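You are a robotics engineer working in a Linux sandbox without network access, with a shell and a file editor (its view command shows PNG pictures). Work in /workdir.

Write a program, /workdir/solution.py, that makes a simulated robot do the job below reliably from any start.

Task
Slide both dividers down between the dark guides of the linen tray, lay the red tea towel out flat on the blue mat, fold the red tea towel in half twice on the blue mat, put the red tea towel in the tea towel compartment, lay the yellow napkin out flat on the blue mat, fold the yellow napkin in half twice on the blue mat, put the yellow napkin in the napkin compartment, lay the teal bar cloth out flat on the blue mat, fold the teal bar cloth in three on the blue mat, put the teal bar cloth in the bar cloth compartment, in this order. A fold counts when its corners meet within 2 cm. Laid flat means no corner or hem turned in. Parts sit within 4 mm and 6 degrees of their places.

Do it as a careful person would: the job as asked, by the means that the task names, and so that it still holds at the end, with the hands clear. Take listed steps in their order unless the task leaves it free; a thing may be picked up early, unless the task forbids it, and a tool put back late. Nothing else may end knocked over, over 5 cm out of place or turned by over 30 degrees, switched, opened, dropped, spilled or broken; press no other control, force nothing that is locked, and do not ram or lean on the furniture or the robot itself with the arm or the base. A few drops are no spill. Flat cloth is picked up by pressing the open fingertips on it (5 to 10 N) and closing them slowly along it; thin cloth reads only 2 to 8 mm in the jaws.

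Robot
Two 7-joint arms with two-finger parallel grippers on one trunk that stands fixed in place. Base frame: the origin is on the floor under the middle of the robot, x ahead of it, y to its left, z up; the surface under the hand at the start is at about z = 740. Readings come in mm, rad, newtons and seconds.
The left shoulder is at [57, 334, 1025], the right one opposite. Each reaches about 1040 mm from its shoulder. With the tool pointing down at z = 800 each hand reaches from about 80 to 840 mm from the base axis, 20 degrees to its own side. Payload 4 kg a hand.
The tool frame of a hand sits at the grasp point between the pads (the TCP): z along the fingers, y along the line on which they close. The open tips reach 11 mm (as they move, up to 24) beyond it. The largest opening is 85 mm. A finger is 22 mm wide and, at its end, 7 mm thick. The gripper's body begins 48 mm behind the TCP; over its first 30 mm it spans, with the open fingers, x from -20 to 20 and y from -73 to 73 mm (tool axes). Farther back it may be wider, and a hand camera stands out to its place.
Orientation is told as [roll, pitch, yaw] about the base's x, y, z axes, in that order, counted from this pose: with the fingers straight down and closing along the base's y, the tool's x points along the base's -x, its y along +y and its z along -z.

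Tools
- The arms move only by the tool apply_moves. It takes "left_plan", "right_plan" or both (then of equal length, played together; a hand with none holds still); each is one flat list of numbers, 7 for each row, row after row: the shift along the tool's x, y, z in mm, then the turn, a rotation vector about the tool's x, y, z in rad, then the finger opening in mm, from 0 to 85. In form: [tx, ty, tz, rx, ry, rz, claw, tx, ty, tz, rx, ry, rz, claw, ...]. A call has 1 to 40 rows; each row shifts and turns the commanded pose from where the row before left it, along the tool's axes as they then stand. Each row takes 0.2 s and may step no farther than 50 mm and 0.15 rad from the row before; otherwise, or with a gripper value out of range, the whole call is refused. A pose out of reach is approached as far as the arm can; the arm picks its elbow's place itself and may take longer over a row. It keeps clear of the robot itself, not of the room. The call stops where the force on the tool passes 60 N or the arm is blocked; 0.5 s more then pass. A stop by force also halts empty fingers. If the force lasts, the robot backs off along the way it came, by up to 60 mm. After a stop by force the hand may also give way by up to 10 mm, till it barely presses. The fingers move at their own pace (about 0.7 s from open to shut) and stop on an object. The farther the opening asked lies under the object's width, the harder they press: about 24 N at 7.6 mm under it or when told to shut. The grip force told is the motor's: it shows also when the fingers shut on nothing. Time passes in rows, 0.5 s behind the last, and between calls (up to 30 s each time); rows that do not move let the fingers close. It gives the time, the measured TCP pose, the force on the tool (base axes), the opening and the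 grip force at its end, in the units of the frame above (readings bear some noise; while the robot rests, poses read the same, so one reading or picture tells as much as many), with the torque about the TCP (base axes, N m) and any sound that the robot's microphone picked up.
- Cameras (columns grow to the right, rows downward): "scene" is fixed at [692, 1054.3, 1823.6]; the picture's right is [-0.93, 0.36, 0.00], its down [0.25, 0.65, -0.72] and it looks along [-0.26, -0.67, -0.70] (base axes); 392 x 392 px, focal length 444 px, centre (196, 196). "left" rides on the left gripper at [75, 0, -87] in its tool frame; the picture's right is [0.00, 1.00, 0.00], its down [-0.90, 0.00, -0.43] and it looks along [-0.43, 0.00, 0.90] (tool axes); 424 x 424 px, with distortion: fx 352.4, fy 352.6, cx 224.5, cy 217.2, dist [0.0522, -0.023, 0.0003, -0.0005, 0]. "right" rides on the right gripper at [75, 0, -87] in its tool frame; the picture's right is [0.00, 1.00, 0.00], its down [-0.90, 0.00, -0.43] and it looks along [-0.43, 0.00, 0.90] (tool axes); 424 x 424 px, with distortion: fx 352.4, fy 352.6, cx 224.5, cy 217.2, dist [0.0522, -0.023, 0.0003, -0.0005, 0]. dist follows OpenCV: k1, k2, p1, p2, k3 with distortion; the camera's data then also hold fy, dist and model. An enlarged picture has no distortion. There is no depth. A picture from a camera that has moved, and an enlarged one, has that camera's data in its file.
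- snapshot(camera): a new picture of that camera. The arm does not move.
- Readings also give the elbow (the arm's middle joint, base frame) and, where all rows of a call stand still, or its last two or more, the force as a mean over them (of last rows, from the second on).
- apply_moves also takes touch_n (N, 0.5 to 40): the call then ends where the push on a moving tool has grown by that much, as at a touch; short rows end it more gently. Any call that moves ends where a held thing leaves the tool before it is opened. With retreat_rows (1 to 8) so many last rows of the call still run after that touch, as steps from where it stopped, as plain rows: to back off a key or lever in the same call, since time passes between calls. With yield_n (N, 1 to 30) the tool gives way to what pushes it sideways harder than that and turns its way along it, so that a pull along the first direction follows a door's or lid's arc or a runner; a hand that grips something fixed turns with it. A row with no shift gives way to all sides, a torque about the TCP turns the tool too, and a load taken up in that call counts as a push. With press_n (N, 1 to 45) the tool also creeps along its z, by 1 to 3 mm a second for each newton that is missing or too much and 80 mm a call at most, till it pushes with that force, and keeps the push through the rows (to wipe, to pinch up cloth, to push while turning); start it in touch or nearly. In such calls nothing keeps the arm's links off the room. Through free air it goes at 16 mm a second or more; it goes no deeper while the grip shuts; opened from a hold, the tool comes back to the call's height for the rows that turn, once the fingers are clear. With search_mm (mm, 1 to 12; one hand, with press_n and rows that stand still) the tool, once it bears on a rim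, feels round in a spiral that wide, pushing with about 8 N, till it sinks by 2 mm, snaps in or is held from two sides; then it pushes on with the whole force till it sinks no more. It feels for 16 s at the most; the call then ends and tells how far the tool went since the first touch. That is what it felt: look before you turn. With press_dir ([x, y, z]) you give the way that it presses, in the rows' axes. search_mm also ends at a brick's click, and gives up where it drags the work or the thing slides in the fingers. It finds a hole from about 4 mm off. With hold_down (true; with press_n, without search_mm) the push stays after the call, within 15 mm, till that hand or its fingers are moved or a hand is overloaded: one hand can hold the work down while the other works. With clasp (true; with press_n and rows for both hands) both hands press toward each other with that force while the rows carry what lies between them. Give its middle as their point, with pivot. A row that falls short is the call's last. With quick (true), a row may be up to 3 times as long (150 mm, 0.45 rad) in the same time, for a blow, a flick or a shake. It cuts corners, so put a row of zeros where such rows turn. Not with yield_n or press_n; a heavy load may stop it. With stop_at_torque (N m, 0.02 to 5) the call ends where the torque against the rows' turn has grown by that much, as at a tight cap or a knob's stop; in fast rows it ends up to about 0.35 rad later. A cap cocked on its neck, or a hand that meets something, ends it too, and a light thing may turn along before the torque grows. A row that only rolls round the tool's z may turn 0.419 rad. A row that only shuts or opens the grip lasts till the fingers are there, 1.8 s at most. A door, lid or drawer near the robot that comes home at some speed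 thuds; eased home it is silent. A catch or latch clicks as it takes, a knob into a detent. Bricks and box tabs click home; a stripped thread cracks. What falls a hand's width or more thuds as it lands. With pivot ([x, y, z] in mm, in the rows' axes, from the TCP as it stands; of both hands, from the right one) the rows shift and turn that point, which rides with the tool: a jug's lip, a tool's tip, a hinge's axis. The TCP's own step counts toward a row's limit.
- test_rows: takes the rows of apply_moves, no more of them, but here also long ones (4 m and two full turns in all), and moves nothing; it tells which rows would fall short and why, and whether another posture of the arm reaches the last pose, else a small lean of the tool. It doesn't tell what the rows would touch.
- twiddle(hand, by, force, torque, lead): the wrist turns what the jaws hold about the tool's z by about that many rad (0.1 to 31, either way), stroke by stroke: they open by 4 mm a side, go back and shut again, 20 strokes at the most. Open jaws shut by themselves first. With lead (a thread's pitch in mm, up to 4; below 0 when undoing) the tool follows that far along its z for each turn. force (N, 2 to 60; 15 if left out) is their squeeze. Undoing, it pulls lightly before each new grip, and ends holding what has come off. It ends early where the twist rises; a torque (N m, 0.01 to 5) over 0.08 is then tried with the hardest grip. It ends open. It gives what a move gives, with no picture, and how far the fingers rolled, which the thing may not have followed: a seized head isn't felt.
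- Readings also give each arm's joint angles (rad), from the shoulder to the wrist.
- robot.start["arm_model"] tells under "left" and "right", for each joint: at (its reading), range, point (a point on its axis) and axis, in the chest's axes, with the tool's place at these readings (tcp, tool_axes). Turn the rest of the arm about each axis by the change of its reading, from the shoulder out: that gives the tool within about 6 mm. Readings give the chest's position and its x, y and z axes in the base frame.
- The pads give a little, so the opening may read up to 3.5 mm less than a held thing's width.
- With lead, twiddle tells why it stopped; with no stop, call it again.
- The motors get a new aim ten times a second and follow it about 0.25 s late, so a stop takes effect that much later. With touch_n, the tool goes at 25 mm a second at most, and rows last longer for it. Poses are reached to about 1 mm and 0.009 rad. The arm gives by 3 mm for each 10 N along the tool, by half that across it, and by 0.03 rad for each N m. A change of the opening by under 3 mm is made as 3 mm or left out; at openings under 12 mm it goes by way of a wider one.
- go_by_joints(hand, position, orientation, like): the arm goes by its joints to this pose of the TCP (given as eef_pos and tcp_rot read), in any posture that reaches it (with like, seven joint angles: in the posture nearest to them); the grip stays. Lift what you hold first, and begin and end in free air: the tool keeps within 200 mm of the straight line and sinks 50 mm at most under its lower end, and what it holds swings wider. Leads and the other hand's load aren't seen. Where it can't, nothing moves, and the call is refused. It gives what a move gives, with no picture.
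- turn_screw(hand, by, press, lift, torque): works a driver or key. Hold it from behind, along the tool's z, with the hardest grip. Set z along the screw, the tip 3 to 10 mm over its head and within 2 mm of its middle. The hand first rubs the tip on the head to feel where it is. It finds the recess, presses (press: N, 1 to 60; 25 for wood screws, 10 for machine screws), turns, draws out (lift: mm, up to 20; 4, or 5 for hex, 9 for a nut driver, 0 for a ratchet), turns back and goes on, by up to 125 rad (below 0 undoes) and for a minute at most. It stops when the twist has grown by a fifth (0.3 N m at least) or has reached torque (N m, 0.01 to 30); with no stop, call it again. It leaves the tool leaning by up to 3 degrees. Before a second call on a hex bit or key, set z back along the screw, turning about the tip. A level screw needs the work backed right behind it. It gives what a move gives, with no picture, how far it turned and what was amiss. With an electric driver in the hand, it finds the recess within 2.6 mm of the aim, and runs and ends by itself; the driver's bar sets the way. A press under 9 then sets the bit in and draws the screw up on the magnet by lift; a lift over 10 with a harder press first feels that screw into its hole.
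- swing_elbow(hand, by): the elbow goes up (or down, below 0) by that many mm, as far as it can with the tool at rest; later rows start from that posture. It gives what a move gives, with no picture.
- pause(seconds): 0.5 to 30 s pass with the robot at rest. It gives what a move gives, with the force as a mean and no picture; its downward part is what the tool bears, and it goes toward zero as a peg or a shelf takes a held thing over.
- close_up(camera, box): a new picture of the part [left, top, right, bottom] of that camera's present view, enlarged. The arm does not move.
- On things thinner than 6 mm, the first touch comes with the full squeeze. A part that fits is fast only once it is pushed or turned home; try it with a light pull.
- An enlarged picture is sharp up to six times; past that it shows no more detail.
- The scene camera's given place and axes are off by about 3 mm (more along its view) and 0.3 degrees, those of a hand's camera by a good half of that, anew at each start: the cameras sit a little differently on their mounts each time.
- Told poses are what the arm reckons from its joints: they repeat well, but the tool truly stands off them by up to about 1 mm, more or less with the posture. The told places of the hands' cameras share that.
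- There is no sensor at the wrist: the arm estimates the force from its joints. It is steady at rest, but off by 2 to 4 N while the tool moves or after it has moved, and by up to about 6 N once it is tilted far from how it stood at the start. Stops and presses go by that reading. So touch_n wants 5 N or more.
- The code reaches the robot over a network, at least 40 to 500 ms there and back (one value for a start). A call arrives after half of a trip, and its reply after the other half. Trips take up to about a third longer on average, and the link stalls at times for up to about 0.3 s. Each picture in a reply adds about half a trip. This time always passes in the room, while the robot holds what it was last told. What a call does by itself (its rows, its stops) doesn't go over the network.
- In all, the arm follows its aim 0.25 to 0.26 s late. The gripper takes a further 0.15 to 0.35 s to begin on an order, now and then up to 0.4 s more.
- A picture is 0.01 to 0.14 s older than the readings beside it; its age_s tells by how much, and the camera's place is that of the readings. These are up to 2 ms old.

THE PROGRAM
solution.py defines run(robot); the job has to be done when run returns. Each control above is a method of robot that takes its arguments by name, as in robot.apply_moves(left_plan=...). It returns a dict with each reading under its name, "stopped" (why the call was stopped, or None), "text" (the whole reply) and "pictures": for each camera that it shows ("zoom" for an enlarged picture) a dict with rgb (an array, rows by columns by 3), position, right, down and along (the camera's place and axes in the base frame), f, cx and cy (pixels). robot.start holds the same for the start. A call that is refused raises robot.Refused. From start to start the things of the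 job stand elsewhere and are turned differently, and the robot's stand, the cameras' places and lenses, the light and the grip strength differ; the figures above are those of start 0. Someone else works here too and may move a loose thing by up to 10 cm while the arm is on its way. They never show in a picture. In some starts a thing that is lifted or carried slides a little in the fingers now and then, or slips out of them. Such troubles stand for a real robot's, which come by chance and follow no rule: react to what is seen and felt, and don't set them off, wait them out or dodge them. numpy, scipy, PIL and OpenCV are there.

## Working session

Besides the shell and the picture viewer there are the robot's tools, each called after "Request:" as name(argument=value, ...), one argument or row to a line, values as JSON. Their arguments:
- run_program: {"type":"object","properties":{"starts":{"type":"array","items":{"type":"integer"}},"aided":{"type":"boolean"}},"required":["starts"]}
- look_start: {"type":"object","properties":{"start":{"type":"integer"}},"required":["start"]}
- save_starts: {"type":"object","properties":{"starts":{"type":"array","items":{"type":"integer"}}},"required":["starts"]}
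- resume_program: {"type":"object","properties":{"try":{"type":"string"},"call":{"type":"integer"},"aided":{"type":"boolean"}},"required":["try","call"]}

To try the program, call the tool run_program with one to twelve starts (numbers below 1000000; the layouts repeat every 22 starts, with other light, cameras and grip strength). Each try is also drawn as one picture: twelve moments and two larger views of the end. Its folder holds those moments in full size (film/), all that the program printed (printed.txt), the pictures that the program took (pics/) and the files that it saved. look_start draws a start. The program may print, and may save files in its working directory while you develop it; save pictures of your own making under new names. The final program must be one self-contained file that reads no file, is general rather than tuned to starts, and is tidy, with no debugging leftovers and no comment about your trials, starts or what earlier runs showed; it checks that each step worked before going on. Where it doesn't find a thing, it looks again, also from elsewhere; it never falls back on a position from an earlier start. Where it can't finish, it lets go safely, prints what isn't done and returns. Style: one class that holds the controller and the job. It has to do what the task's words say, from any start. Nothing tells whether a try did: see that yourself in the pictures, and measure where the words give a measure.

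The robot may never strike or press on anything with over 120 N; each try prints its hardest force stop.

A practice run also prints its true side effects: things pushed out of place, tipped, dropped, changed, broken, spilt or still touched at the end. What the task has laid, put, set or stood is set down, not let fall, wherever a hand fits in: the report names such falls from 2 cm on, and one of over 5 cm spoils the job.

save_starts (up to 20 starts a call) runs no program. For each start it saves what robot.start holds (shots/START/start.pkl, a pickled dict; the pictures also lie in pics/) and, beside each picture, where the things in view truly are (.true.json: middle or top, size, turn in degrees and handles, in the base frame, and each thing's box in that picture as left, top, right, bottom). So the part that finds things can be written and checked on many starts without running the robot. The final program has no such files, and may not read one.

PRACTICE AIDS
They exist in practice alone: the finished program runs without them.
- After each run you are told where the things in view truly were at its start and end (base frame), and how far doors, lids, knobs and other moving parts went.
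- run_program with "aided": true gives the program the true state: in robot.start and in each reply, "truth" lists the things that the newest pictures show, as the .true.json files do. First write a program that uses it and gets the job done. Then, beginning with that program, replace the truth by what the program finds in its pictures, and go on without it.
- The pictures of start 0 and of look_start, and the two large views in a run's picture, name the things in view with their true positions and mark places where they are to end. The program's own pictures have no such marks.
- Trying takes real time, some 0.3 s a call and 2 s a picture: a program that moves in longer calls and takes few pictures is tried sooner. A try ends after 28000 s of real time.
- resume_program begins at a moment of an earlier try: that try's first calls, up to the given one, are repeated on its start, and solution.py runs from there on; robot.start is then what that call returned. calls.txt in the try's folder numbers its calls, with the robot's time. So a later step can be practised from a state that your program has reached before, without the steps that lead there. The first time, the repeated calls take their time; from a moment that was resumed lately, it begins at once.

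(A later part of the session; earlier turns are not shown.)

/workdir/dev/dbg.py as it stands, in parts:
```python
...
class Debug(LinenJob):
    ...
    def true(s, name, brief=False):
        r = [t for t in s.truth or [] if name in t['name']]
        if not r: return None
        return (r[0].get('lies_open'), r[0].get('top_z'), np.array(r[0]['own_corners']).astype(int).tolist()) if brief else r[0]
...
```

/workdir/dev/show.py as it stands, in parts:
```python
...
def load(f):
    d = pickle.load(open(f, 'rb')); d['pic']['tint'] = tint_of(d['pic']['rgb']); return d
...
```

```bash
cd /workdir; cat dev/p4_cloth.py
```

```text
    # ------------------------------------------------------------------ handling cloth

    def work_fingers(self, hands, widths, draws, force):
        """Press the fingertips on the cloth and take them through the widths.

        A hand with a way in `draws` moves so that its finger on that side stays in its place."""
        for _ in range(3):
            now, first = self.poses(hands), min(self.width(hand) for hand in hands)
            path = [{hand: shifted(now[hand], [*draws.get(hand, np.zeros(2)) * (first - width) / 2, tip_rise(first) - tip_rise(width)])
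                     for hand in hands} for width in widths]
            downward = {"press_dir": (-axes_of(*now.values())[2]).tolist()} if len(now) == 1 else {}
            if self.play(path, widths, press_n=force, **downward):
                return
            reached = min(self.width(hand) for hand in hands)
            widths = [reached] * 3 + [width for width in widths[:-1] if (width - reached) * (widths[-1] - reached) > 0] + widths[-1:]

    def pinch(self, poses, opening, draws={}, lift=(0, 0, 30)):
        """Pinch the cloth at the given poses and raise it a little.  True if every hand has it.

        A hand that comes up empty tries again, with a wider bite, where its fingers met."""
        def at(height):
            return {hand: at_height(pose, self.level + height + 11 * np.sin(np.linalg.norm(pose[4:])) - tip_rise(opening))
                    for hand, pose in poses.items()}

        hands = list(poses)
        if not self.travel(eased(at(65), 20)[0], opening):
            return False
        for _ in range(3):
            if not self.move(at(32)):
                break
            self.move(at(7), step=5, touch_n=7)
            if any(self.pose(hand)[2] > pose[2] and self.force(hand)[2] > 4 for hand, pose in at(16).items()):
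                break
            self.work_fingers(poses, [opening] * 5 + [*np.arange(opening - 5, 12, -5), 0, 0, 0], draws, 10)
            shut = {hand: at_height(pose, max(pose[2], self.level + 5)) for hand, pose in self.poses(hands).items()}
            self.move({hand: shifted(pose, lift) for hand, pose in shut.items()})
            if self.holds(hands):
                return True
            poses, opening, draws = {hand: shut[hand] for hand in hands if not self.holds([hand])}, opening + 8, {}
            self.grip.update(dict.fromkeys(poses, opening))
            self.move({**shut, **at(32)})
        return False

    def unpinch(self, hands, opening, draws={}):
        """Undo a pinch: smooth its pleat out on the mat, and rise."""
        self.work_fingers(hands, [0] * 4 + [*np.arange(14, opening - 3, 7), opening, opening, opening], draws, 6)
        self.nudge(hands, [0, 0, 60], step=30)

    def holds(self, hands):
        return all(self.width(hand) > 0.6 for hand in hands)

    def let_go(self, hands, opening=36.0):
        self.set_fingers(hands, opening)
        self.nudge(hands, [0, 0, 60], step=30)

    def give_up_hold(self, hands):
        """Trail whatever the hands still hold down on the mat, and let go."""
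        empty = [hand for hand in hands if not self.holds([hand])]
        for hand in empty:
            self.let_go([hand])
        held = self.poses([hand for hand in hands if hand not in empty])
        if held:
            middle, height = np.split(np.mean([pose[:3] for pose in held.values()], 0) - [0, 0, self.level], [2])
            toward = unit(self.mat - middle) * min(height[0] - 15, np.linalg.norm(self.mat - middle) + 100) * (height[0] > 70)
            lowered = {hand: at_height(shifted(pose, toward), self.level + 15) for hand, pose in held.items()}
            self.move(eased(lowered)[0], step=30)
            self.let_go(held)

    def plan_drag(self, hand, spot, across, colour):
        """A way to pinch one spot, let the cloth hang from it and trail it out along the mat, with its cost."""
        length = np.hypot(*CLOTHS[colour]["size"]) - 30
        end = self.mat + [10, -SIDE[hand] * min(length / 2, 205)]
        top = end + [0, SIDE[hand] * (length + 20)]
        drafts = []
        for yaw in yaws_across(hand, spot, across):
            stations = [(pose_at(spot, self.level, yaw), 20), (pose_at(spot, self.level + 60, yaw), 20),
                        (pose_at((3 * spot + top) / 4, self.level + 0.7 * length, yaw), 1),
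                        (pose_at(top, self.level + length + 10, SIDE[hand] * np.pi), 1),
                        (pose_at((top + end) / 2, self.level + length / 2 + 10, SIDE[hand] * np.pi), 1),
                        (pose_at(end, self.level + 10, SIDE[hand] * np.pi), 1.5)]
            drafts.append(([({hand: pose}, rocking) for pose, rocking in stations], 0))
        return best_way(drafts)

    def drag_out(self, way, opening):
        hands, self.pinched = list(way[0]), []
        self.travel({OTHER[hands[0]]: self.rest_pose(OTHER[hands[0]])})
        if self.pinch(way[0], opening) and self.move(*way[2:4]) and self.move(*way[4:], step=38):
            self.let_go(hands)
            return True
        self.give_up_hold(hands)
        return False

    def landings(self, width, depth, strict):
        """The ways to trail a cloth of this width and depth down on the mat: (way, end, price)."""
        found = []
        for side in range(4):
            trail = heading(self.mat_turn + side * np.pi / 2)
            length, breadth = MAT_SIZE[side % 2], MAT_SIZE[1 - side % 2]
            room = np.maximum(np.roll([length - depth, breadth - width], side) / 2 - 30, 0)
            middle = self.mat + np.clip([420, 0] - self.mat, -room, room)
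            overhang = max(depth - length + 20, 0) + max(width - breadth + 20, 0)
            price = overhang / (10 if strict else 80) + 0.15 * (side % 2)
            found.append((trail, middle + trail * (min(depth, length - 20) / 2 - 22), price))
        return found

    def plan_lay(self, holds, inward, span, landings, profile, face=1):
        """A way to lift a cloth by two holds, keep them `span` apart and trail it down, with its cost.

        A hold is a spot and the direction in which the fingers close.  The cloth lies toward `inward`.
        The profile gives the way down as (distance to go, height, lean)."""
        drafts = []
        for (left, right), (trail, end, price) in itertools.product((holds, holds[::-1]), landings):
            line, centre = left[0] - right[0], (left[0] + right[0]) / 2
            outward = -face * np.sign(cross(line, inward)) * normal(line)
            turn = wrapped(bearing(trail) - bearing(outward))
            top, height = end - profile[0][0] * trail, profile[0][1]
            keys = [(centre, 0, 0, np.linalg.norm(line), 0, 20), (centre, 60, 0, span - 3, 0, 4),
                    ((2 * centre + top) / 3, max(height * 0.6, 80), 0.25, span - 3, 0, 1),
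                    ((centre + 2 * top) / 3, height * 0.9, 0.65, span - 3, 0, 1), (top, height, 1, span - 3, 0, 1)]
            keys += [(end - back * trail, z, 1, span, lean, 1 if back else 8) for back, z, lean in profile]
            for yaws in itertools.product(yaws_across("left", *left), yaws_across("right", *right)):
                stations = [({hand: pose_at(middle + SIDE[hand] * apart / 2 * heading(bearing(line) + turn * share),
                                            self.level + z, yaw + turn * share, lean * trail)
                              for hand, yaw in zip(HANDS, yaws)}, rocking) for middle, z, share, apart, lean, rocking in keys]
                drafts.append((stations, price + 0.1 * abs(turn)))
        return best_way(drafts)

    @staticmethod
    def draws_of(poses):
        """For each of two hands, the way along its fingers' line toward the other, as far as it points there."""
        ways = {}
        for hand, pose in poses.items():
            closing = normal(heading(pose[3]))
            ways[hand] = closing * (closing @ unit(poses[OTHER[hand]][:2] - pose[:2]))
        return ways

    def line_of_hands(self):
        return self.pose("left")[:2] - self.pose("right")[:2]

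    def tension(self):
        return (self.force("right") - self.force("left"))[:2] @ unit(self.line_of_hands()) / 2

    def stretch(self, longest):
        """Part the hands till the cloth between them is just taut; gives by how much they have parted."""
        line = self.line_of_hands()
        for _ in range(3):
            room = longest - np.linalg.norm(self.line_of_hands())
            parted = {hand: shifted(self.pose(hand), SIDE[hand] * room / 2 * unit(line)) for hand in HANDS}
            if room < 5 or self.move(parted, step=5, touch_n=5) or self.tension() > 1.8 or not self.holds(HANDS):
                break
        return self.line_of_hands() - line - (1.5 * np.clip(self.tension(), 0, 14) + 2) * unit(line)

    def lay_by_two(self, way, opening, longest=None):
        """Follow a way from plan_lay; with `longest`, the span is found by pulling."""
        if self.pinch(way[0], opening, self.draws_of(way[0])) and self.move(*way[2:6]):
            if longest:
                more = self.stretch(longest)
                way = way[:5] + [eased({hand: shifted(pose_at(pose, pose[2], pose[3]), SIDE[hand] * more / 2)
                                        for hand, pose in poses.items()}, 2)[0] for poses in way[5:]]
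            if self.move(*way[5:], step=34):
                self.unpinch(HANDS, opening + 6, self.draws_of(way[-1]))
                self.pinched = [pose[:2] for pose in way[-1].values()]
                return True
        self.give_up_hold(HANDS)
        return False

    # ------------------------------------------------------------------ spreading

    INSET = 15

    @staticmethod
    def trueness(corner):
        """Log odds that a corner of the outline is one of the cloth's own, lying open."""
        height = 8 if corner["height"] is None else np.clip(corner["height"], 2, 14)
        return (2.2 - 6.9 * max(corner["angle"] - 1.66, 0) - 1.75 * max(1.48 - corner["angle"], 0) + 0.2 * min(corner["gap"], 5)
                - 0.24 * height + 0.6 * np.log(min(min(corner["runs"]), 150) / 50))

    @staticmethod
    def hem_spot(outline, corner, way, distance):
        """The spot for a pinch across the outline at a distance from a corner, and the way inward there."""
        before, at, after = outline[(corner["index"] + way * (int(distance) + np.array([-6, 0, 6]))) % len(outline)]
        inward = way * normal(unit(after - before))
        return at + 14 * inward, inward

    def corner_spot(self, outline, corner, way):
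        return self.hem_spot(outline, corner, way, max(min(self.INSET, corner["runs"][way < 0] - 8), 15 / np.tan(min(corner["angle"], 1.6) / 2)))

    def flat_quad(self, shape, colour, leeway=0.0):
        """The corners of a cloth that lies flat on the mat, else None."""
        quad, misfit = quad_of(shape["outline"])
        sides = np.sort(np.linalg.norm(quad - np.roll(quad, 1, 0), axis=1))
        blunt = max(np.linalg.norm(shape["outline"] - corner, axis=1).min() for corner in quad)
        short = np.repeat(CLOTHS[colour]["size"][::-1], 2) - sides
        flat = shape["whole"] and max(misfit, blunt) < 8 + leeway and np.abs(short).max() < 16 + leeway and self.on_mat(quad, 3).all()
        return quad if flat else None

    def drag_by_edge(self, shape, colour, hands):
        """Trail the cloth out by a spot on its outline, well away from its corners, which would keep a crease."""
        outline = shape["outline"]
        holds = [(self.random.normal(-2.5, 0.5), shape["middle"], heading(angle), 50) for angle in (0, np.pi / 2)]
        for index in range(0, len(outline), 15):
            spot, inward = self.hem_spot(outline, {"index": index}, 1, 0)
            clearance = min([np.linalg.norm(corner["tip"] - spot) for corner in shape["corners"]] + [60])
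            if cv2.pointPolygonTest(outline.astype(np.float32), tuple(map(float, spot + 10 * inward)), True) > 15:
                holds.append((self.random.normal(clearance / 20 - 3, 0.3), spot, inward, 32))
        best = -np.inf, None, None
        for (promise, spot, across, opening), hand in itertools.product(sorted(holds, key=lambda hold: -hold[0]), hands):
            if promise > best[0] and self.is_free(spot):
                way, cost = self.plan_drag(hand, spot, across, colour)
                best = max(best, (promise - 3 * cost, way, opening), key=lambda option: option[0])
        if best[1] is None:
            raise Stuck(f"the {CLOTHS[colour]['name']} is out of reach")
        return self.drag_out(*best[1:])

    def is_free(self, spot):
        """Whether fingers can come down on a spot: on the table, and clear of the tray and the divider rest."""
        return spot[0] > self.mat[0] - MAT_SIZE[0] / 2 - 5 and all(
            cv2.pointPolygonTest(box.astype(np.float32), tuple(map(float, spot)), True) < -28 for box in self.obstacles + [footprint(self.tray, TRAY)])

    def fetch(self, colour):
        """Bring a cloth from wherever it lies onto the mat."""
        for middle in self.sightings(lambda pic, places: patch_of(pic, colour, places, self.level + 10)[0]):
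            hand = "left" if middle[1] > -100 else "right"
            for _ in range(2):
                self.travel(self.view_poses([hand], middle, 10), 85)
                shape = self.shape_in([self.picture(hand)], colour, middle)
                if shape is None or shape["whole"]:
                    break
                middle = shape["middle"]
            if shape is not None:
                return self.drag_by_edge(shape, colour, HANDS if abs(middle[1]) < 100 else [hand])
        raise Stuck(f"the {CLOTHS[colour]['name']} is not to be seen")

    def holds_for(self, shape, colour):
        """Pairs of spots to lay the cloth down by: (promise, spots, inward, span, width, depth, longest)."""
        corners, outline = shape["corners"], shape["outline"]
        long, short = CLOTHS[colour]["size"]
        for corner, way in itertools.product(corners, (1, -1)):
            odds, run = self.trueness(corner), corner["runs"][way < 0]
            ends = [(way * (c["index"] - corner["index"]) % len(outline), c) for c in corners if c is not corner]
            length, end = min(ends, key=lambda entry: entry[0], default=(0, corner))
            side = min((long, short), key=lambda side: abs(side - length))
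            chord = end["tip"] - corner["tip"]
            whole = -22 < length - side < 14 and np.linalg.norm(chord) > length - 25 and run > length - 80
            if whole and min(odds, self.trueness(end)) > -1:
                spots = [self.hem_spot(outline, corner, way, at)[0] for at in (self.INSET, length - self.INSET)]
                span = min(length, side) - 2 * self.INSET
                yield 4 + odds + self.trueness(end), spots, way * normal(chord), span, side, long + short - side, None
            elif run > 85 + self.INSET - 15 and corner["angle"] > 1.1:
                far = min(run - 22, (long if run > short + 10 else short) - 20)
                spots = [self.hem_spot(outline, corner, way, at)[0] for at in (self.INSET, far)]
                depth = max(np.hypot(long + short - side, side - far) for side in (long, short) if side > far)
                yield odds + 2.5 * np.log(far / 70), spots, way * normal(spots[1] - spots[0]), far - self.INSET - 1, far + 100, depth, None
        for first, second in itertools.combinations(corners, 2):
            line = second["tip"] - first["tip"]
            inward = normal(line) * np.sign(normal(line) @ (shape["middle"] - first["tip"]) + 1e-6)
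            spots = [max((self.corner_spot(outline, c, way) for way in (1, -1)), key=lambda spot: abs(spot[1] @ inward))[0] for c in (first, second)]
            apart = np.linalg.norm(spots[0] - spots[1])
            odds = sorted(max(self.trueness(c), -3) for c in (first, second))
            if 100 < apart < long + 10:
                yield 0.5 * odds[1] + 0.7 * odds[0] - 1, spots, inward, apart - 4, 330, 0.85 * np.hypot(long, short), np.hypot(long, short)

    def open_further(self, shape, colour, whim):
        """Lay the cloth down anew by the places that promise most; `whim` lets chance have a say."""
        holds = [(promise + self.random.normal(0, whim) + 0.8 * sum(np.linalg.norm(spot - last) < 25 for spot in spots for last in self.pinched),
                  spots, *rest) for promise, spots, *rest in self.holds_for(shape, colour)]
        best = -1.5, None, None
        for promise, spots, inward, span, width, depth, longest in sorted(holds, key=lambda hold: -hold[0]):
            if promise > best[0] and all(self.is_free(spot) for spot in spots):
                profile = [(depth + 15, depth + 5, 0), (depth / 2 + 8, depth / 2 + 5, 0), (0, 6, 0)]
                way, cost = self.plan_lay([(spot, inward) for spot in spots], inward, span, self.landings(width, depth, width in CLOTHS[colour]["size"]), profile)
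                best = max(best, (promise - cost, way, longest), key=lambda option: option[0])
        if best[1] is None:
            return self.drag_by_edge(shape, colour, HANDS)
        return self.lay_by_two(best[1], 32 if best[2] else 30, best[2])

    def spread(self, colour, tries=16):
        """Lay a cloth out flat on the mat; gives its corners."""
        self.fetch(colour)
        for count in range(tries):
            shape = self.look_at_mat(colour)
            if shape is None:
                self.fetch(colour)
                continue
            quad = self.flat_quad(shape, colour, np.clip(count - 3, 0, 6))
            if quad is not None:
                return quad
            self.open_further(shape, colour, 0.3 + 0.1 * count)
        raise Stuck(f"the {CLOTHS[colour]['name']} does not lie flat")
```

```bash
cd /workdir; cat dev/p5_fold.py; cat dev/dbg.py; cat dev/show.py; cat dev/rep.sh; cat solution.py
```

```text
    # ------------------------------------------------------------------ folding

    @staticmethod
    def facing(quad, way):
        """A figure's corners, beginning with the two of the side that lies farthest along a way."""
        return np.roll(quad, -np.argmax((quad + np.roll(quad, -1, 0)) @ way), 0)

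    def lift_in_half(self, quad, trail):
        """Lift a cloth by its middle line and trail it down doubled, with the fold toward `trail`."""
        quad = self.facing(quad, trail)
        middles = (quad[[0, 1]] + quad[[3, 2]]) / 2
        along, width = unit(middles[1] - middles[0]), np.linalg.norm(middles[1] - middles[0])
        depth = np.linalg.norm(quad[0] + quad[1] - quad[2] - quad[3]) / 4
        hang = depth - 24
        middle = self.mat + [35 + depth / 2 - MAT_SIZE[0] / 2, min(MAT_SIZE[1] / 2 - width / 2 - 10, 50)]
        way, _ = self.plan_lay([(spot, normal(along)) for spot in middles + [13 * along, -13 * along]], -trail, width - 27,
                               [(trail, middle + (depth / 2 - 22) * trail, 0)],
                               [(hang + 45, hang + 35, 0), (hang / 2 + 25, hang / 2 + 15, 0.2), (0, 10, 0.4)])
        if way and self.pinch(way[0], 56) and self.move(*way[2:6]) and self.move(*way[5:], step=30):
            self.let_go(HANDS, 24)
        else:
            self.give_up_hold(HANDS)

    def ends_of(self, quad, out, spine):
        """A strip's corners: the end toward `out`, then the other, each with its corner at the spine first."""
        quad = self.facing(quad, out)
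        return quad[[0, 1, 3, 2]] if (quad[0] - quad[1]) @ spine > 0 else quad[[1, 0, 2, 3]]

    def scoop(self, hand, ends, inset, opening=52, depth=24, bite=40, back=65, rock=0.0, lift=20):
        """Take a strip's end flat between the pads, `inset` from its open side.

        The other hand lifts the strip by its spine, so that the lower finger can slide under every layer."""
        def under(aside, reach, height=1.5, width=opening):
            spot = ends[1] + aside * across - reach * out
            pose = pose_at(spot, self.level + height + 6, yaws_across(hand, spot, out)[0], 1.03 * out)
            return shifted(pose, width / 2 * np.r_[-np.cos(1.03) * out, np.sin(1.03)] + tip_rise(width) * axes_of(pose)[:, 2])

        helper, breadth = OTHER[hand], np.linalg.norm(ends[0] - ends[1])
        out, across = unit(ends[0] + ends[1] - ends[2] - ends[3]), unit(ends[0] - ends[1])
        spot = ends[0] + back * unit(ends[2] - ends[0]) - (bite / 2 - 7) * across
        yaw = max(yaws_across(helper, spot, normal(out)), key=lambda yaw: heading(yaw) @ out)
        hold = eased({helper: pose_at(spot, self.level + 20, yaw, -0.15 * out + rock * across)}, 20)[0][helper]
        self.travel({hand: under(breadth + 18, -70, 90), **eased({helper: at_height(hold, self.level + 70)})[0]}, opening)
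        if not self.pinch({helper: hold}, bite, {helper: -across}, [*8 * across, lift, 0, *-0.2 * out - rock * across]):
            self.let_go([helper])
            return False
        self.move({hand: under(breadth + 18, -10, 20)}, {hand: under(breadth + 18, depth)}, step=30)
        self.hook("lift")
        self.move({hand: under(inset, depth)}, step=12)
        self.hook("in")
        self.nudge([helper], [*6 * across, 6 - lift])
        self.play([{hand: under(inset, depth, 2.5, opening * share)} for share in (1, 1, 0.75, 0.5, 0.25, 0, 0, 0)], 0)
        self.set_fingers([helper], bite)
        self.move(*[{helper: shifted(self.pose(helper), [*-away * out, up])} for away, up in ((20, 50), (120, 140))], {helper: self.rest_pose(helper)})
        self.hook("held")
        return self.holds([hand])

    def fold_end_over(self, quad, spine):
        """Take a strip's left end over onto its right end."""
        ends, inset = self.ends_of(quad, LEFTWARD, spine), 52
        if not self.scoop("left", ends, inset):
            return self.let_go(["left"])
        back = unit(ends[1] - ends[3])
        start, end = self.pose("left"), ends[3] + inset * unit(ends[2] - ends[3]) + 20 * back
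        half = np.linalg.norm(end - start[:2]) / 2
        keys = [(0.08, 0.3 * half + 10, 0.75), (0.3, 0.76 * half + 9, 0.3), (0.6, 0.76 * half + 9, 0), (0.85, 0.4 * half + 18, -0.3), (1, 18, -0.4)]
        way = [eased({"left": pose_at(start[:2] + share * (end - start[:2]), self.level + z, start[3], lean * back)})[0] for share, z, lean in keys]
        if self.move(*way, step=28):
            self.hook("end")
            return self.let_go(["left"], 50)
        self.give_up_hold(["left"])

    def turn_flap(self, quad, forth, short_of, low):
        """Pinch the rear hem at its corners and lay it over, to end `short_of` the opposite edge."""
        quad = self.facing(quad, -forth)
        along = unit(quad[1] - quad[0])
        forth, insets = normal(along), np.array([14 * along, -14 * along])
        starts = quad[:2] + insets + 13 * forth
        ends = starts + np.outer((quad[[3, 2]] - starts) @ forth - short_of - 42, forth)
        high = 0.38 * np.linalg.norm(ends - starts, axis=1).mean() + low / 2
        keys = [(0, 0, 0, 20), (0.15, 45, 0, 4), (0.4, high, 0, 1), (0.7, high, 0.2, 1), (0.9, low + 0.4 * high, 0.3, 1), (1, low, 0.3, 4)]
        drafts = []
        for hands in itertools.permutations(HANDS):
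            for yaws in itertools.product(*[yaws_across(hand, start, forth) for hand, start in zip(hands, starts)]):
                drafts.append(([({hand: pose_at(start + share * (end - start), self.level + z, yaw, lean * forth)
                                  for hand, start, end, yaw in zip(hands, starts, ends, yaws)}, rocking) for share, z, lean, rocking in keys], 0))
        way, _ = best_way(drafts)
        if way and self.pinch(way[0], 30, dict.fromkeys(HANDS, forth)) and self.move(*way[2:], step=28):
            self.hook("end")
            self.let_go(HANDS, 40)
        else:
            self.give_up_hold(HANDS)

    # ------------------------------------------------------------------ putting away

    def slide(self, quad, by):
        """Slide a folded cloth along the mat under the left hand's fingertips."""
        front = self.facing(quad, by)[:2]
        spot = front.mean(0) - 30 * unit(by)
        pose = pose_at(spot, self.level + 70, yaws_across("left", spot, front[1] - front[0])[0])
        self.travel({"left": pose}, 60)
        self.move({"left": at_height(pose, self.level + 30)})
        self.move({"left": at_height(pose, self.level + 8)}, step=5, touch_n=6)
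        self.set_fingers(["left"], *[60] * 5, press_n=5)
        self.nudge(["left"], by, step=12, press_n=5)
        self.nudge(["left"], [0, 0, 60], step=30)

    def compartment(self, colour):
        return self.tray[:2] + CLOTHS[colour]["compartment"] * heading(self.tray[3])

    def carry(self, colour, quad, spine, inset=46, **how):
        """Take a folded cloth by its open end and trail it into its compartment.

        The hand leans as it did in taking it: so the leaves land as they lay."""
        ends = self.ends_of(quad, -LEFTWARD, spine)
        if not self.scoop("right", ends, inset, **how):
            return self.let_go(["right"])
        edge, far = (ends[k + 1] + inset * unit(ends[k] - ends[k + 1]) for k in (0, 2))
        start, out, length = self.pose("right"), unit(edge - far), np.linalg.norm(edge - far)
        hang, floor, drafts = length - 24, self.level + 6, []
        last_lean = np.interp(270 - hang, [40, 60, 80, 100, 125, 150], [0, 0.3, 0.5, 0.63, 0.88, 1])
        for turn in (0, np.pi, -np.pi):
            trail = -normal(heading(wrapped(self.tray[3], np.pi) + turn))
            first = self.compartment(colour) + (edge - quad.mean(0)) @ normal(out) * normal(trail) - 130 * trail
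            yaw = start[3] + turn + wrapped(bearing(trail) - bearing(out) - turn)
            stations = [pose_at(start[:2] - 0.2 * hang * out, self.level + 0.5 * hang, start[3], out),
                        pose_at(start[:2] - 0.6 * hang * out, floor + hang + 60, start[3], 0.7 * out)]
            stations += [pose_at(first + along * trail, floor + z, yaw, lean * trail) for along, z, lean in
                         ((25, hang + 60, 0.7), (32, hang + 10, 1.03), (hang / 2 + 20, hang / 2 + 15, 1.03),
                          (hang - 20, 50, min(last_lean + 0.3, 1.03)), (hang, 15, last_lean))]
            drafts.append(([({"right": pose}, 0.6) for pose in stations], 0.1 * abs(turn)))
        way, cost = best_way(drafts)
        self.log("cost", cost, [np.round(w["right"], 2) for w in way or []])
        if way and self.move(*way[:3], step=30) and self.hook("hang") and self.move(*way[3:], step=25):
            self.hook("end")
            return self.let_go(["right"], 40)
        self.give_up_hold(["right"])

    def hook(self, tag):
        return True
"""Logging wrapper around the job class (development only)."""
import os, time, pickle, traceback, functools
import numpy as np
import job
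from job import *
np.set_printoptions(precision=2, suppress=True, linewidth=200)
def short(v):
        if 'outline' in v: return f"<shape area {v['area']} whole {v['whole']} mid {np.round(v['middle'])}>"
        if 'rgb' in v: return '<pic>'
        return '{' + ', '.join(f'{k}: {short(x)}' for k, x in v.items()) + '}'
    if isinstance(v, (list, tuple)): return '[' + ', '.join(short(x) for x in v[:8]) + ']'
    if isinstance(v, (float, np.floating)): return f'{v:.2f}'
    return str(v)
class Spy:
    def __init__(s, robot, owner): s._r = robot; s._o = owner; s.start = robot.start; s.Refused = robot.Refused; s.calls = 0
    def __getattr__(s, name):
        f = getattr(s._r, name)
        def call(**kw):
            s.calls += 1
            try: r = f(**kw)
            except s.Refused as e:
                s._o.log('REFUSED', name, e); raise
            if r.get('pictures') and r.get('truth'): s._o.truth = r['truth']
            if name not in ('snapshot', 'close_up'):
                notes = [l[:170] for l in r['text'].split('\n') if not l.startswith(('left_', 'right_', 'time_s', 'chest', 'every row')) and 'joints allow' not in l]
                n = max([len(kw.get(h + '_plan', [])) // 7 for h in HANDS])
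                hs = [h for h in HANDS if h + '_plan' in kw or kw.get('hand') == h]
                st = [f"{h[0]}{np.round(r[h + '_eef_pos']).astype(int)} w{r[h + '_gripper_width']} F{np.round(r[h + '_force'], 1)} j{np.round(r[h + '_joint angles'], 1)}" for h in hs if h + '_eef_pos' in r]
                if 'time_s' in r: s._o.now = r['time_s']
                s._o.log('    .', name[:5], n, {k: v for k, v in kw.items() if k in ('touch_n', 'press_n', 'quick', 'yield_n', 'search_mm')} or '', *st, *notes)
            return r
        return call
TRACE = "scoop lift_in_half fold_end_over turn_flap slide carry find_mat fetch drag_out lay_by_two stretch pinch look_at_mat spread fold fold_over give_up_hold put_away fit_divider tray_at dividers_in take_divider stand_divider turn_on_edge slide_in is_seated tray_has_moved".split()
class Debug(LinenJob):
    def __init__(s, robot):
        s.t0 = time.time(); s.now = 0; s.truth = robot.start.get('truth'); s.nshot = 0; s.depth = 0; s.stack = []
        super().__init__(Spy(robot, s))
        for name in dir(LinenJob):
            if name in TRACE: setattr(s, name, s.traced(name, getattr(s, name)))
    def traced(s, name, f):
        def g(*a, **k):
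            s.log('>', name, *[short(x[0] if isinstance(x, list) and x and isinstance(x[0], dict) else x) for x in a]); s.stack.append(name)
            try: r = f(*a, **k)
            finally: s.stack.pop()
            if name == 'look_at_mat' and r:
                s.log('  T', s.true(a[0], True))
                with open(f'look{s.nshot:03d}.pkl', 'wb') as fh: pickle.dump(dict(colour=a[0], shape={k: v for k, v in r.items() if k != 'pic'}, truth=s.true(a[0]), level=s.level, mat=s.mat, shots=(s.nshot - 1, s.nshot)), fh)
            if name == 'look_at_mat' and r:
                q, m = quad_of(r['outline']); s.log('  Q', np.round(q).astype(int).tolist(), 'sides', np.round(np.linalg.norm(q - np.roll(q, 1, 0), axis=1)), 'misfit %.1f' % m, 'blunt', np.array([np.linalg.norm(r['outline'] - c, axis=1).min() for c in q]).round(1), [c['height'] for c in r['corners']])
            elif r is not None: s.log('<', name, short(r))
            return r
        return g
    def true(s, name, brief=False):
        r = [t for t in s.truth or [] if name in t['name']]
        if not r: return None
        return (r[0].get('lies_open'), r[0].get('top_z'), np.array(r[0]['own_corners']).astype(int).tolist()) if brief else r[0]
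    def log(s, *a):
        with open('log.txt', 'a') as f: print(f"[{getattr(getattr(s, 'robot', None), 'calls', 0):3d} {s.now:5.0f} {time.time() - s.t0:4.0f}]", *a, file=f)
    def develop(s, pic, camera):
        out = super().develop(pic, camera); s.nshot += 1
        with open(f"shot{s.nshot:03d}_{s.stack[-1] if s.stack else ''}.pkl", 'wb') as f:
            pickle.dump(dict(pic={k: v for k, v in out.items() if k != 'tint'}, truth=s.truth, level=s.level, mat=s.mat, pose={h: s.pose(h) for h in HANDS}), f)
        return out
def start_number(): return int(os.getcwd().split('start')[-1].split('_')[0])
def guarded(c, f):
    try: f()
    except Exception as e:
        c.log('EXC', traceback.format_exc()); print('EXC', repr(e))

def save_state(c):
    with open('state.pkl', 'wb') as f: pickle.dump({k: getattr(c, k) for k in ('mat', 'mat_turn', 'level', 'mount', 'tray', 'obstacles')}, f)
def load_state(c, run):
    c.__dict__.update({k: v for k, v in pickle.load(open(f'/workdir/runs/{run}/state.pkl', 'rb')).items() if k != 'tray_in_scene'})

def peek(c, tag, cams):
    import cv2
    ims = []
    for cam in cams:
        r = c.robot.snapshot(camera=cam); ims.append(cv2.resize(r['pictures'][cam]['rgb'], (424, 424)))
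    c.npeek = getattr(c, 'npeek', 0) + 1
    if len(cams) == 1 and cams[0] in HANDS:
        p = r['pictures'][cams[0]]; u = np.array([p['right'][2], p['down'][2]])
        if np.linalg.norm(u) > .45: ims = [np.ascontiguousarray(np.rot90(ims[0], int(np.round(np.arctan2(u[0], -u[1]) / (np.pi / 2)))))]
    im = np.clip(np.vstack(ims) * 1.3, 0, 255).astype(np.uint8); cv2.putText(im, tag, (5, 20), 0, .7, (255, 255, 255), 2)
    cv2.imwrite(f'peek{c.npeek:02d}.png', im[..., ::-1])

def zoom(c, hand, P, tag, half=55, yaw=None, lean=0.5, height=60):
    """Close look at point P from a slant."""
    import cv2
    yaw = SIDE[hand] * OUTWARD if yaw is None else yaw
    cam = -heading(yaw)
    pose = pose_at(np.asarray(P[:2]) + cam * 75, c.level + height, yaw, lean * cam)
    c.travel(eased({hand: pose})[0], 85)
    r = c.robot.snapshot(camera=hand); pic = r['pictures'][hand]
    u = project(pic, np.array([P[0], P[1], c.level + 5.]))
    s = half * pic['f'] / np.linalg.norm(pic['position'] - [P[0], P[1], c.level])
    M = np.array([[2 * s / 424, 0, u[0] - s], [0, 2 * s / 424, u[1] - s]])
    im = cv2.warpAffine(pic['rgb'], M, (424, 424), flags=cv2.WARP_INVERSE_MAP | cv2.INTER_CUBIC)
    c.npeek = getattr(c, 'npeek', 0) + 1
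    im = np.clip(im * 1.3, 0, 255).astype(np.uint8); cv2.putText(im, tag, (5, 25), 0, .9, (255, 255, 255), 2)
    cv2.imwrite(f'peek{c.npeek:02d}.png', im[..., ::-1])
def corners(c, colour, cam='scene'):
    c.robot.snapshot(camera=cam); return np.array(c.true(colour)['own_corners'])
def shear(q):
    a = q[1] - q[0] + q[2] - q[3]; b = q[3] - q[0] + q[2] - q[1]; return np.degrees(np.arcsin(unit(a[:2]) @ unit(b[:2])))
def report(c, colour, tag):
    s = c.look_at_mat(colour); T = c.true(colour); P = np.array(T['own_corners']); q = quad_of(s['outline'])[0]
    d = np.linalg.norm(P[:, None, :2] - P[None, :, :2], axis=2)
    c.log('RES', tag, P.astype(int).tolist(), 'top', T['top_z'], 'open', T['lies_open'], 'shear %.1f' % shear(q) if T['lies_open'] > .7 else np.sort(d + 999 * np.eye(4), 1)[:, 0].round() if T['lies_open'] > .4 else d.max().round())
    return q
def pk(c, colour, tag, cams=HANDS): peek(c, tag, cams); c.log('PK', tag, c.true(colour, True), c.width('left'), c.width('right'))
X, Y = np.array([1., 0]), np.array([0, 1.])
def truth_setup(c, robot):
    def rect(t): return cv2.boxPoints((tuple(t['centre'][:2]), tuple(t['size'][:2]), t['yaw']))
    T = {t['name']: t for t in robot.start['truth']}
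    c.obstacles = [rect(T[k]) for k in ('divider rest',) if k in T] + [rect(t) for t in robot.start['truth'] if t['name'] == 'bamboo divider']
    for h in HANDS: c.take_posture(h)
    c.find_mat(); c.tray = np.r_[c.mat + [85, -420], 764, 0, 0, 0]; save_state(c)
def final(c, colour):
    c.travel(c.view_poses(['right'], c.compartment(colour), 30, 200), 85); pk(c, colour, 'view', ['right'])
    P = np.array(c.true(colour)['own_corners']); c.log('RES put', P.astype(int).tolist(), np.linalg.norm(P[:, None, :2] - P[None, :, :2], axis=2).max().round(), np.linalg.norm(P[:, None] - P[None], axis=2).max().round())
def hooks(c, colour, tags):
    def hook(tag):
        step = c.stack[0] if c.stack else ''
        if (step, tag) in tags or tag in tags: pk(c, colour, step[:5] + ' ' + tag, ['right' if step == 'carry' else 'left'])
        return True
    c.hook = hook
import sys, glob, pickle, os
sys.path.insert(0, '/workdir/dev')
import numpy as np, cv2
import job
from job import *
def load(f):
    d = pickle.load(open(f, 'rb')); d['pic']['tint'] = tint_of(d['pic']['rgb']); return d
def top(pic, middle, half=220, z=744., step=1.0):
    P = grid(middle, half, step)
    u = project(pic, np.dstack([P, np.full(P.shape[:2], z)])).astype(np.float32) - .5
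    im = cv2.remap(pic['rgb'], u, None, cv2.INTER_LINEAR)
    im = np.clip(im * 1.35, 0, 255).astype(np.uint8)
    return im, lambda p: (int(round((p[1] - P[0, 0, 1]) / step)), int(round((p[0] - P[0, 0, 0]) / step)))
def shot(d, n): return load(glob.glob(f'{d}/shot{n:03d}_*.pkl')[0])
def look(f, half=220, step=1.25, label=True):
    L = pickle.load(open(f, 'rb')); d = os.path.dirname(f); sh = L['shape']
    im, px = top(shot(d, L['shots'][0])['pic'], sh['middle'], half, step=step)
    for p in sh['outline'][::5]: cv2.circle(im, px(p), 0, (255, 255, 255))
    for c in sh['corners']:
        cv2.circle(im, px(c['tip']), 2, (0, 255, 0), -1); x, y = px(c['tip'] - 26 * c['inward'])
        h = c.get('height')
        if label: cv2.putText(im, f"{np.degrees(c['angle']):.0f} h{'-' if h is None else int(h)}", (x - 20, y + 3), 0, .36, (0, 255, 0))
    if L['truth']:
        for j, p in enumerate(L['truth']['own_corners']):
            cv2.circle(im, px(p), 5, (255, 0, 255), 1); cv2.putText(im, str(j), (px(p)[0] + 5, px(p)[1]), 0, .36, (255, 120, 255))
    cv2.putText(im, f"{os.path.basename(d)} {os.path.basename(f)[4:7]} {L['truth'] and L['truth']['lies_open']}", (3, 12), 0, .4, (255, 255, 0))
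    return im
def tile(ims, cols, out='/workdir/dev/v.png'):
    ims = list(ims); ims += [ims[0] * 0] * (-len(ims) % cols)
    cv2.imwrite(out, np.vstack([np.hstack(ims[k:k + cols]) for k in range(0, len(ims), cols)])[..., ::-1])
if __name__ == '__main__':
    tile([look(f, step=float(sys.argv[2])) for f in sys.argv[3:]], int(sys.argv[1]))
#!/bin/bash
# rep.sh RUN PEEKCOLS SCALE : peeks above, looks below
cd /workdir; r=${1:-$(ls runs | tail -1)}
grep -E "RES|PK|EXC|cost|stopp|REFUS" runs/$r/log.txt | cut -c1-230
python3 - $r ${2:-4} ${3:-0.6} <<'P'
import sys; sys.path.insert(0,'/workdir/dev')
from show import *
r,cols,sc=sys.argv[1],int(sys.argv[2]),float(sys.argv[3]); n=int(424*sc)
ims=[]
P=[cv2.imread(f)[...,::-1] for f in sorted(glob.glob(f'/workdir/runs/{r}/peek*.png'))]
for k in range(max([len(p)//424 for p in P],default=0)): ims+=[cv2.resize(p[424*k:424*k+424],(n,n),interpolation=cv2.INTER_AREA) for p in P if len(p)>424*k]
for f in sorted(glob.glob(f'/workdir/runs/{r}/look*.pkl'))[1:]:
    red='red' in pickle.load(open(f,'rb'))['colour']
    ims.append(cv2.resize(look(f,half=230 if red else 150,step=(460 if red else 300)/n,label=False),(n,n)))
tile(ims,cols)
P
import sys; sys.path.insert(0, '/workdir/dev')
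from dbg import *
def local(c, colour, hand):
    P = np.array(c.true(colour)['own_corners']); p = c.pose(hand); L = (P - p[:3]) @ axes_of(p)
    return np.round(L[np.argsort(np.linalg.norm(L, axis=1))]).astype(int).tolist()
def run(robot):
    n = start_number(); c = Debug(robot); load_state(c, f'043_start{n}')
    colour = {25: 'yellow', 28: 'red', 29: 'teal'}[n]
    def go():
        q = report(c, colour, '0'); k = np.argmax(q @ [-1, 1]); spot = q[k] + [14, -15]
        c.travel({'left': c.rest_pose('left')})
        yaw = -1.5 * np.pi
        c.pinch(eased({'right': pose_at(spot, c.level, yaw)}, 20)[0], 30, {'right': X})
        top = pose_at((440, c.mat[1] - 10), c.level + 410, yaw, (0, -0.3)); c.move({'right': at_height(top, c.level + 250)}, {'right': top})
        def at(down, reach): return {'left': pose_at(top[:2] + [0, 15 - reach], top[2] - down, np.pi / 2, (0, 1.45))}
        c.move(at(150, -140), grip=60); pk(c, colour, 'hang', ['left']); c.log('RES hang', local(c, colour, 'right'))
        c.move({'left': pose_at(top[:2] + [-130, 130], top[2] - 200, np.pi / 2 + .78, (-1, 1))}); pk(c, colour, 'side', ['left'])
        for gap, reach in ((8, 30), (25, 30), (8, 10)):
            c.move(at(200, -140), at(35, -60), grip=50); c.move(at(35, reach), step=20); c.set_fingers(['left'], gap); pk(c, colour, f'top {gap}', ['left'])
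            for down in (130, 222):
                c.move(at(down, reach), step=12); pk(c, colour, f'{down}', ['left']); c.log('RES', gap, reach, down, local(c, colour, 'left'))
            c.set_fingers(['left'], 0); c.log('RES width', c.width('left')); c.set_fingers(['left'], 50); c.move(at(222, -100))
    guarded(c, go)
```

```bash
cd /workdir; python3 - <<'P'
import json,glob
for n in range(22):
    f=glob.glob(f'shots/{n}/pics/*scene.true.json')[0]
    T=json.load(open(f)); T=T if isinstance(T,list) else T.get('things',T)
    d={t['name']:t for t in T}
    def c(k):
        t=[v for kk,v in d.items() if k in kk]
        if not t: return None
        t=t[0]; p=t.get('centre') or t.get('middle') or t.get('top'); return [int(x) for x in p[:2]]
    print(n,'mat',c('mat'),'red',c('red'),'yel',c('yellow'),'teal',c('teal'),'rest',c('rest'))
P
nproc; free -g | head -2
```

```text
0 mat [440, 10] red [656, 425] yel [392, 437] teal [699, 153] rest [737, -68]
1 mat [490, -40] red [656, 362] yel [430, 330] teal [764, 107] rest [768, -119]
2 mat [440, 10] red [654, 419] yel [379, 402] teal [728, 152] rest [734, -46]
3 mat [440, -90] red [682, 337] yel [405, 322] teal [761, 68] rest [717, -172]
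4 mat [440, -90] red [635, 327] yel [360, 354] teal [730, 55] rest [723, -163]
5 mat [440, -90] red [634, 351] yel [363, 344] teal [735, 51] rest [739, -146]
6 mat [440, 210] red [673, 631] yel [354, 641] teal [753, 364] rest None
7 mat [490, -40] red [657, 391] yel [386, 358] teal [806, 103] rest [744, -90]
8 mat [440, -40] red [688, 349] yel [404, 351] teal [732, 127] rest None
9 mat [440, 10] red [699, 417] yel [418, 394] teal [738, 157] rest [691, -57]
10 mat [490, -140] red [638, 249] yel [391, 241] teal [782, 27] rest [763, -247]
11 mat [440, 10] red [659, 399] yel [340, 385] teal [730, 153] rest [700, -37]
12 mat [440, 10] red [633, 453] yel [364, 359] teal [695, 179] rest [697, -78]
13 mat [440, -90] red [662, 315] yel [368, 321] teal [751, 57] rest [749, -164]
14 mat [440, -90] red [643, 360] yel [377, 307] teal [701, 60] rest [706, -199]
15 mat [440, -90] red [637, 341] yel [354, 323] teal [756, 66] rest None
16 mat [440, 10] red [630, 439] yel [354, 381] teal [737, 159] rest [745, -74]
17 mat [440, -90] red [695, 307] yel [428, 329] teal [732, 77] rest None
18 mat [440, -90] red [630, 338] yel [364, 275] teal [752, 65] rest [730, -185]
19 mat None red [604, 455] yel [326, 436] teal [719, 178] rest [677, -55]
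20 mat [440, 10] red [632, 439] yel [354, 432] teal [711, 174] rest [745, -43]
21 mat [440, 10] red [672, 401] yel [389, 370] teal [732, 177] rest [748, -75]
2
               total        used        free      shared  buff/cache   available
Mem:               3           0           3           0           0           3
```

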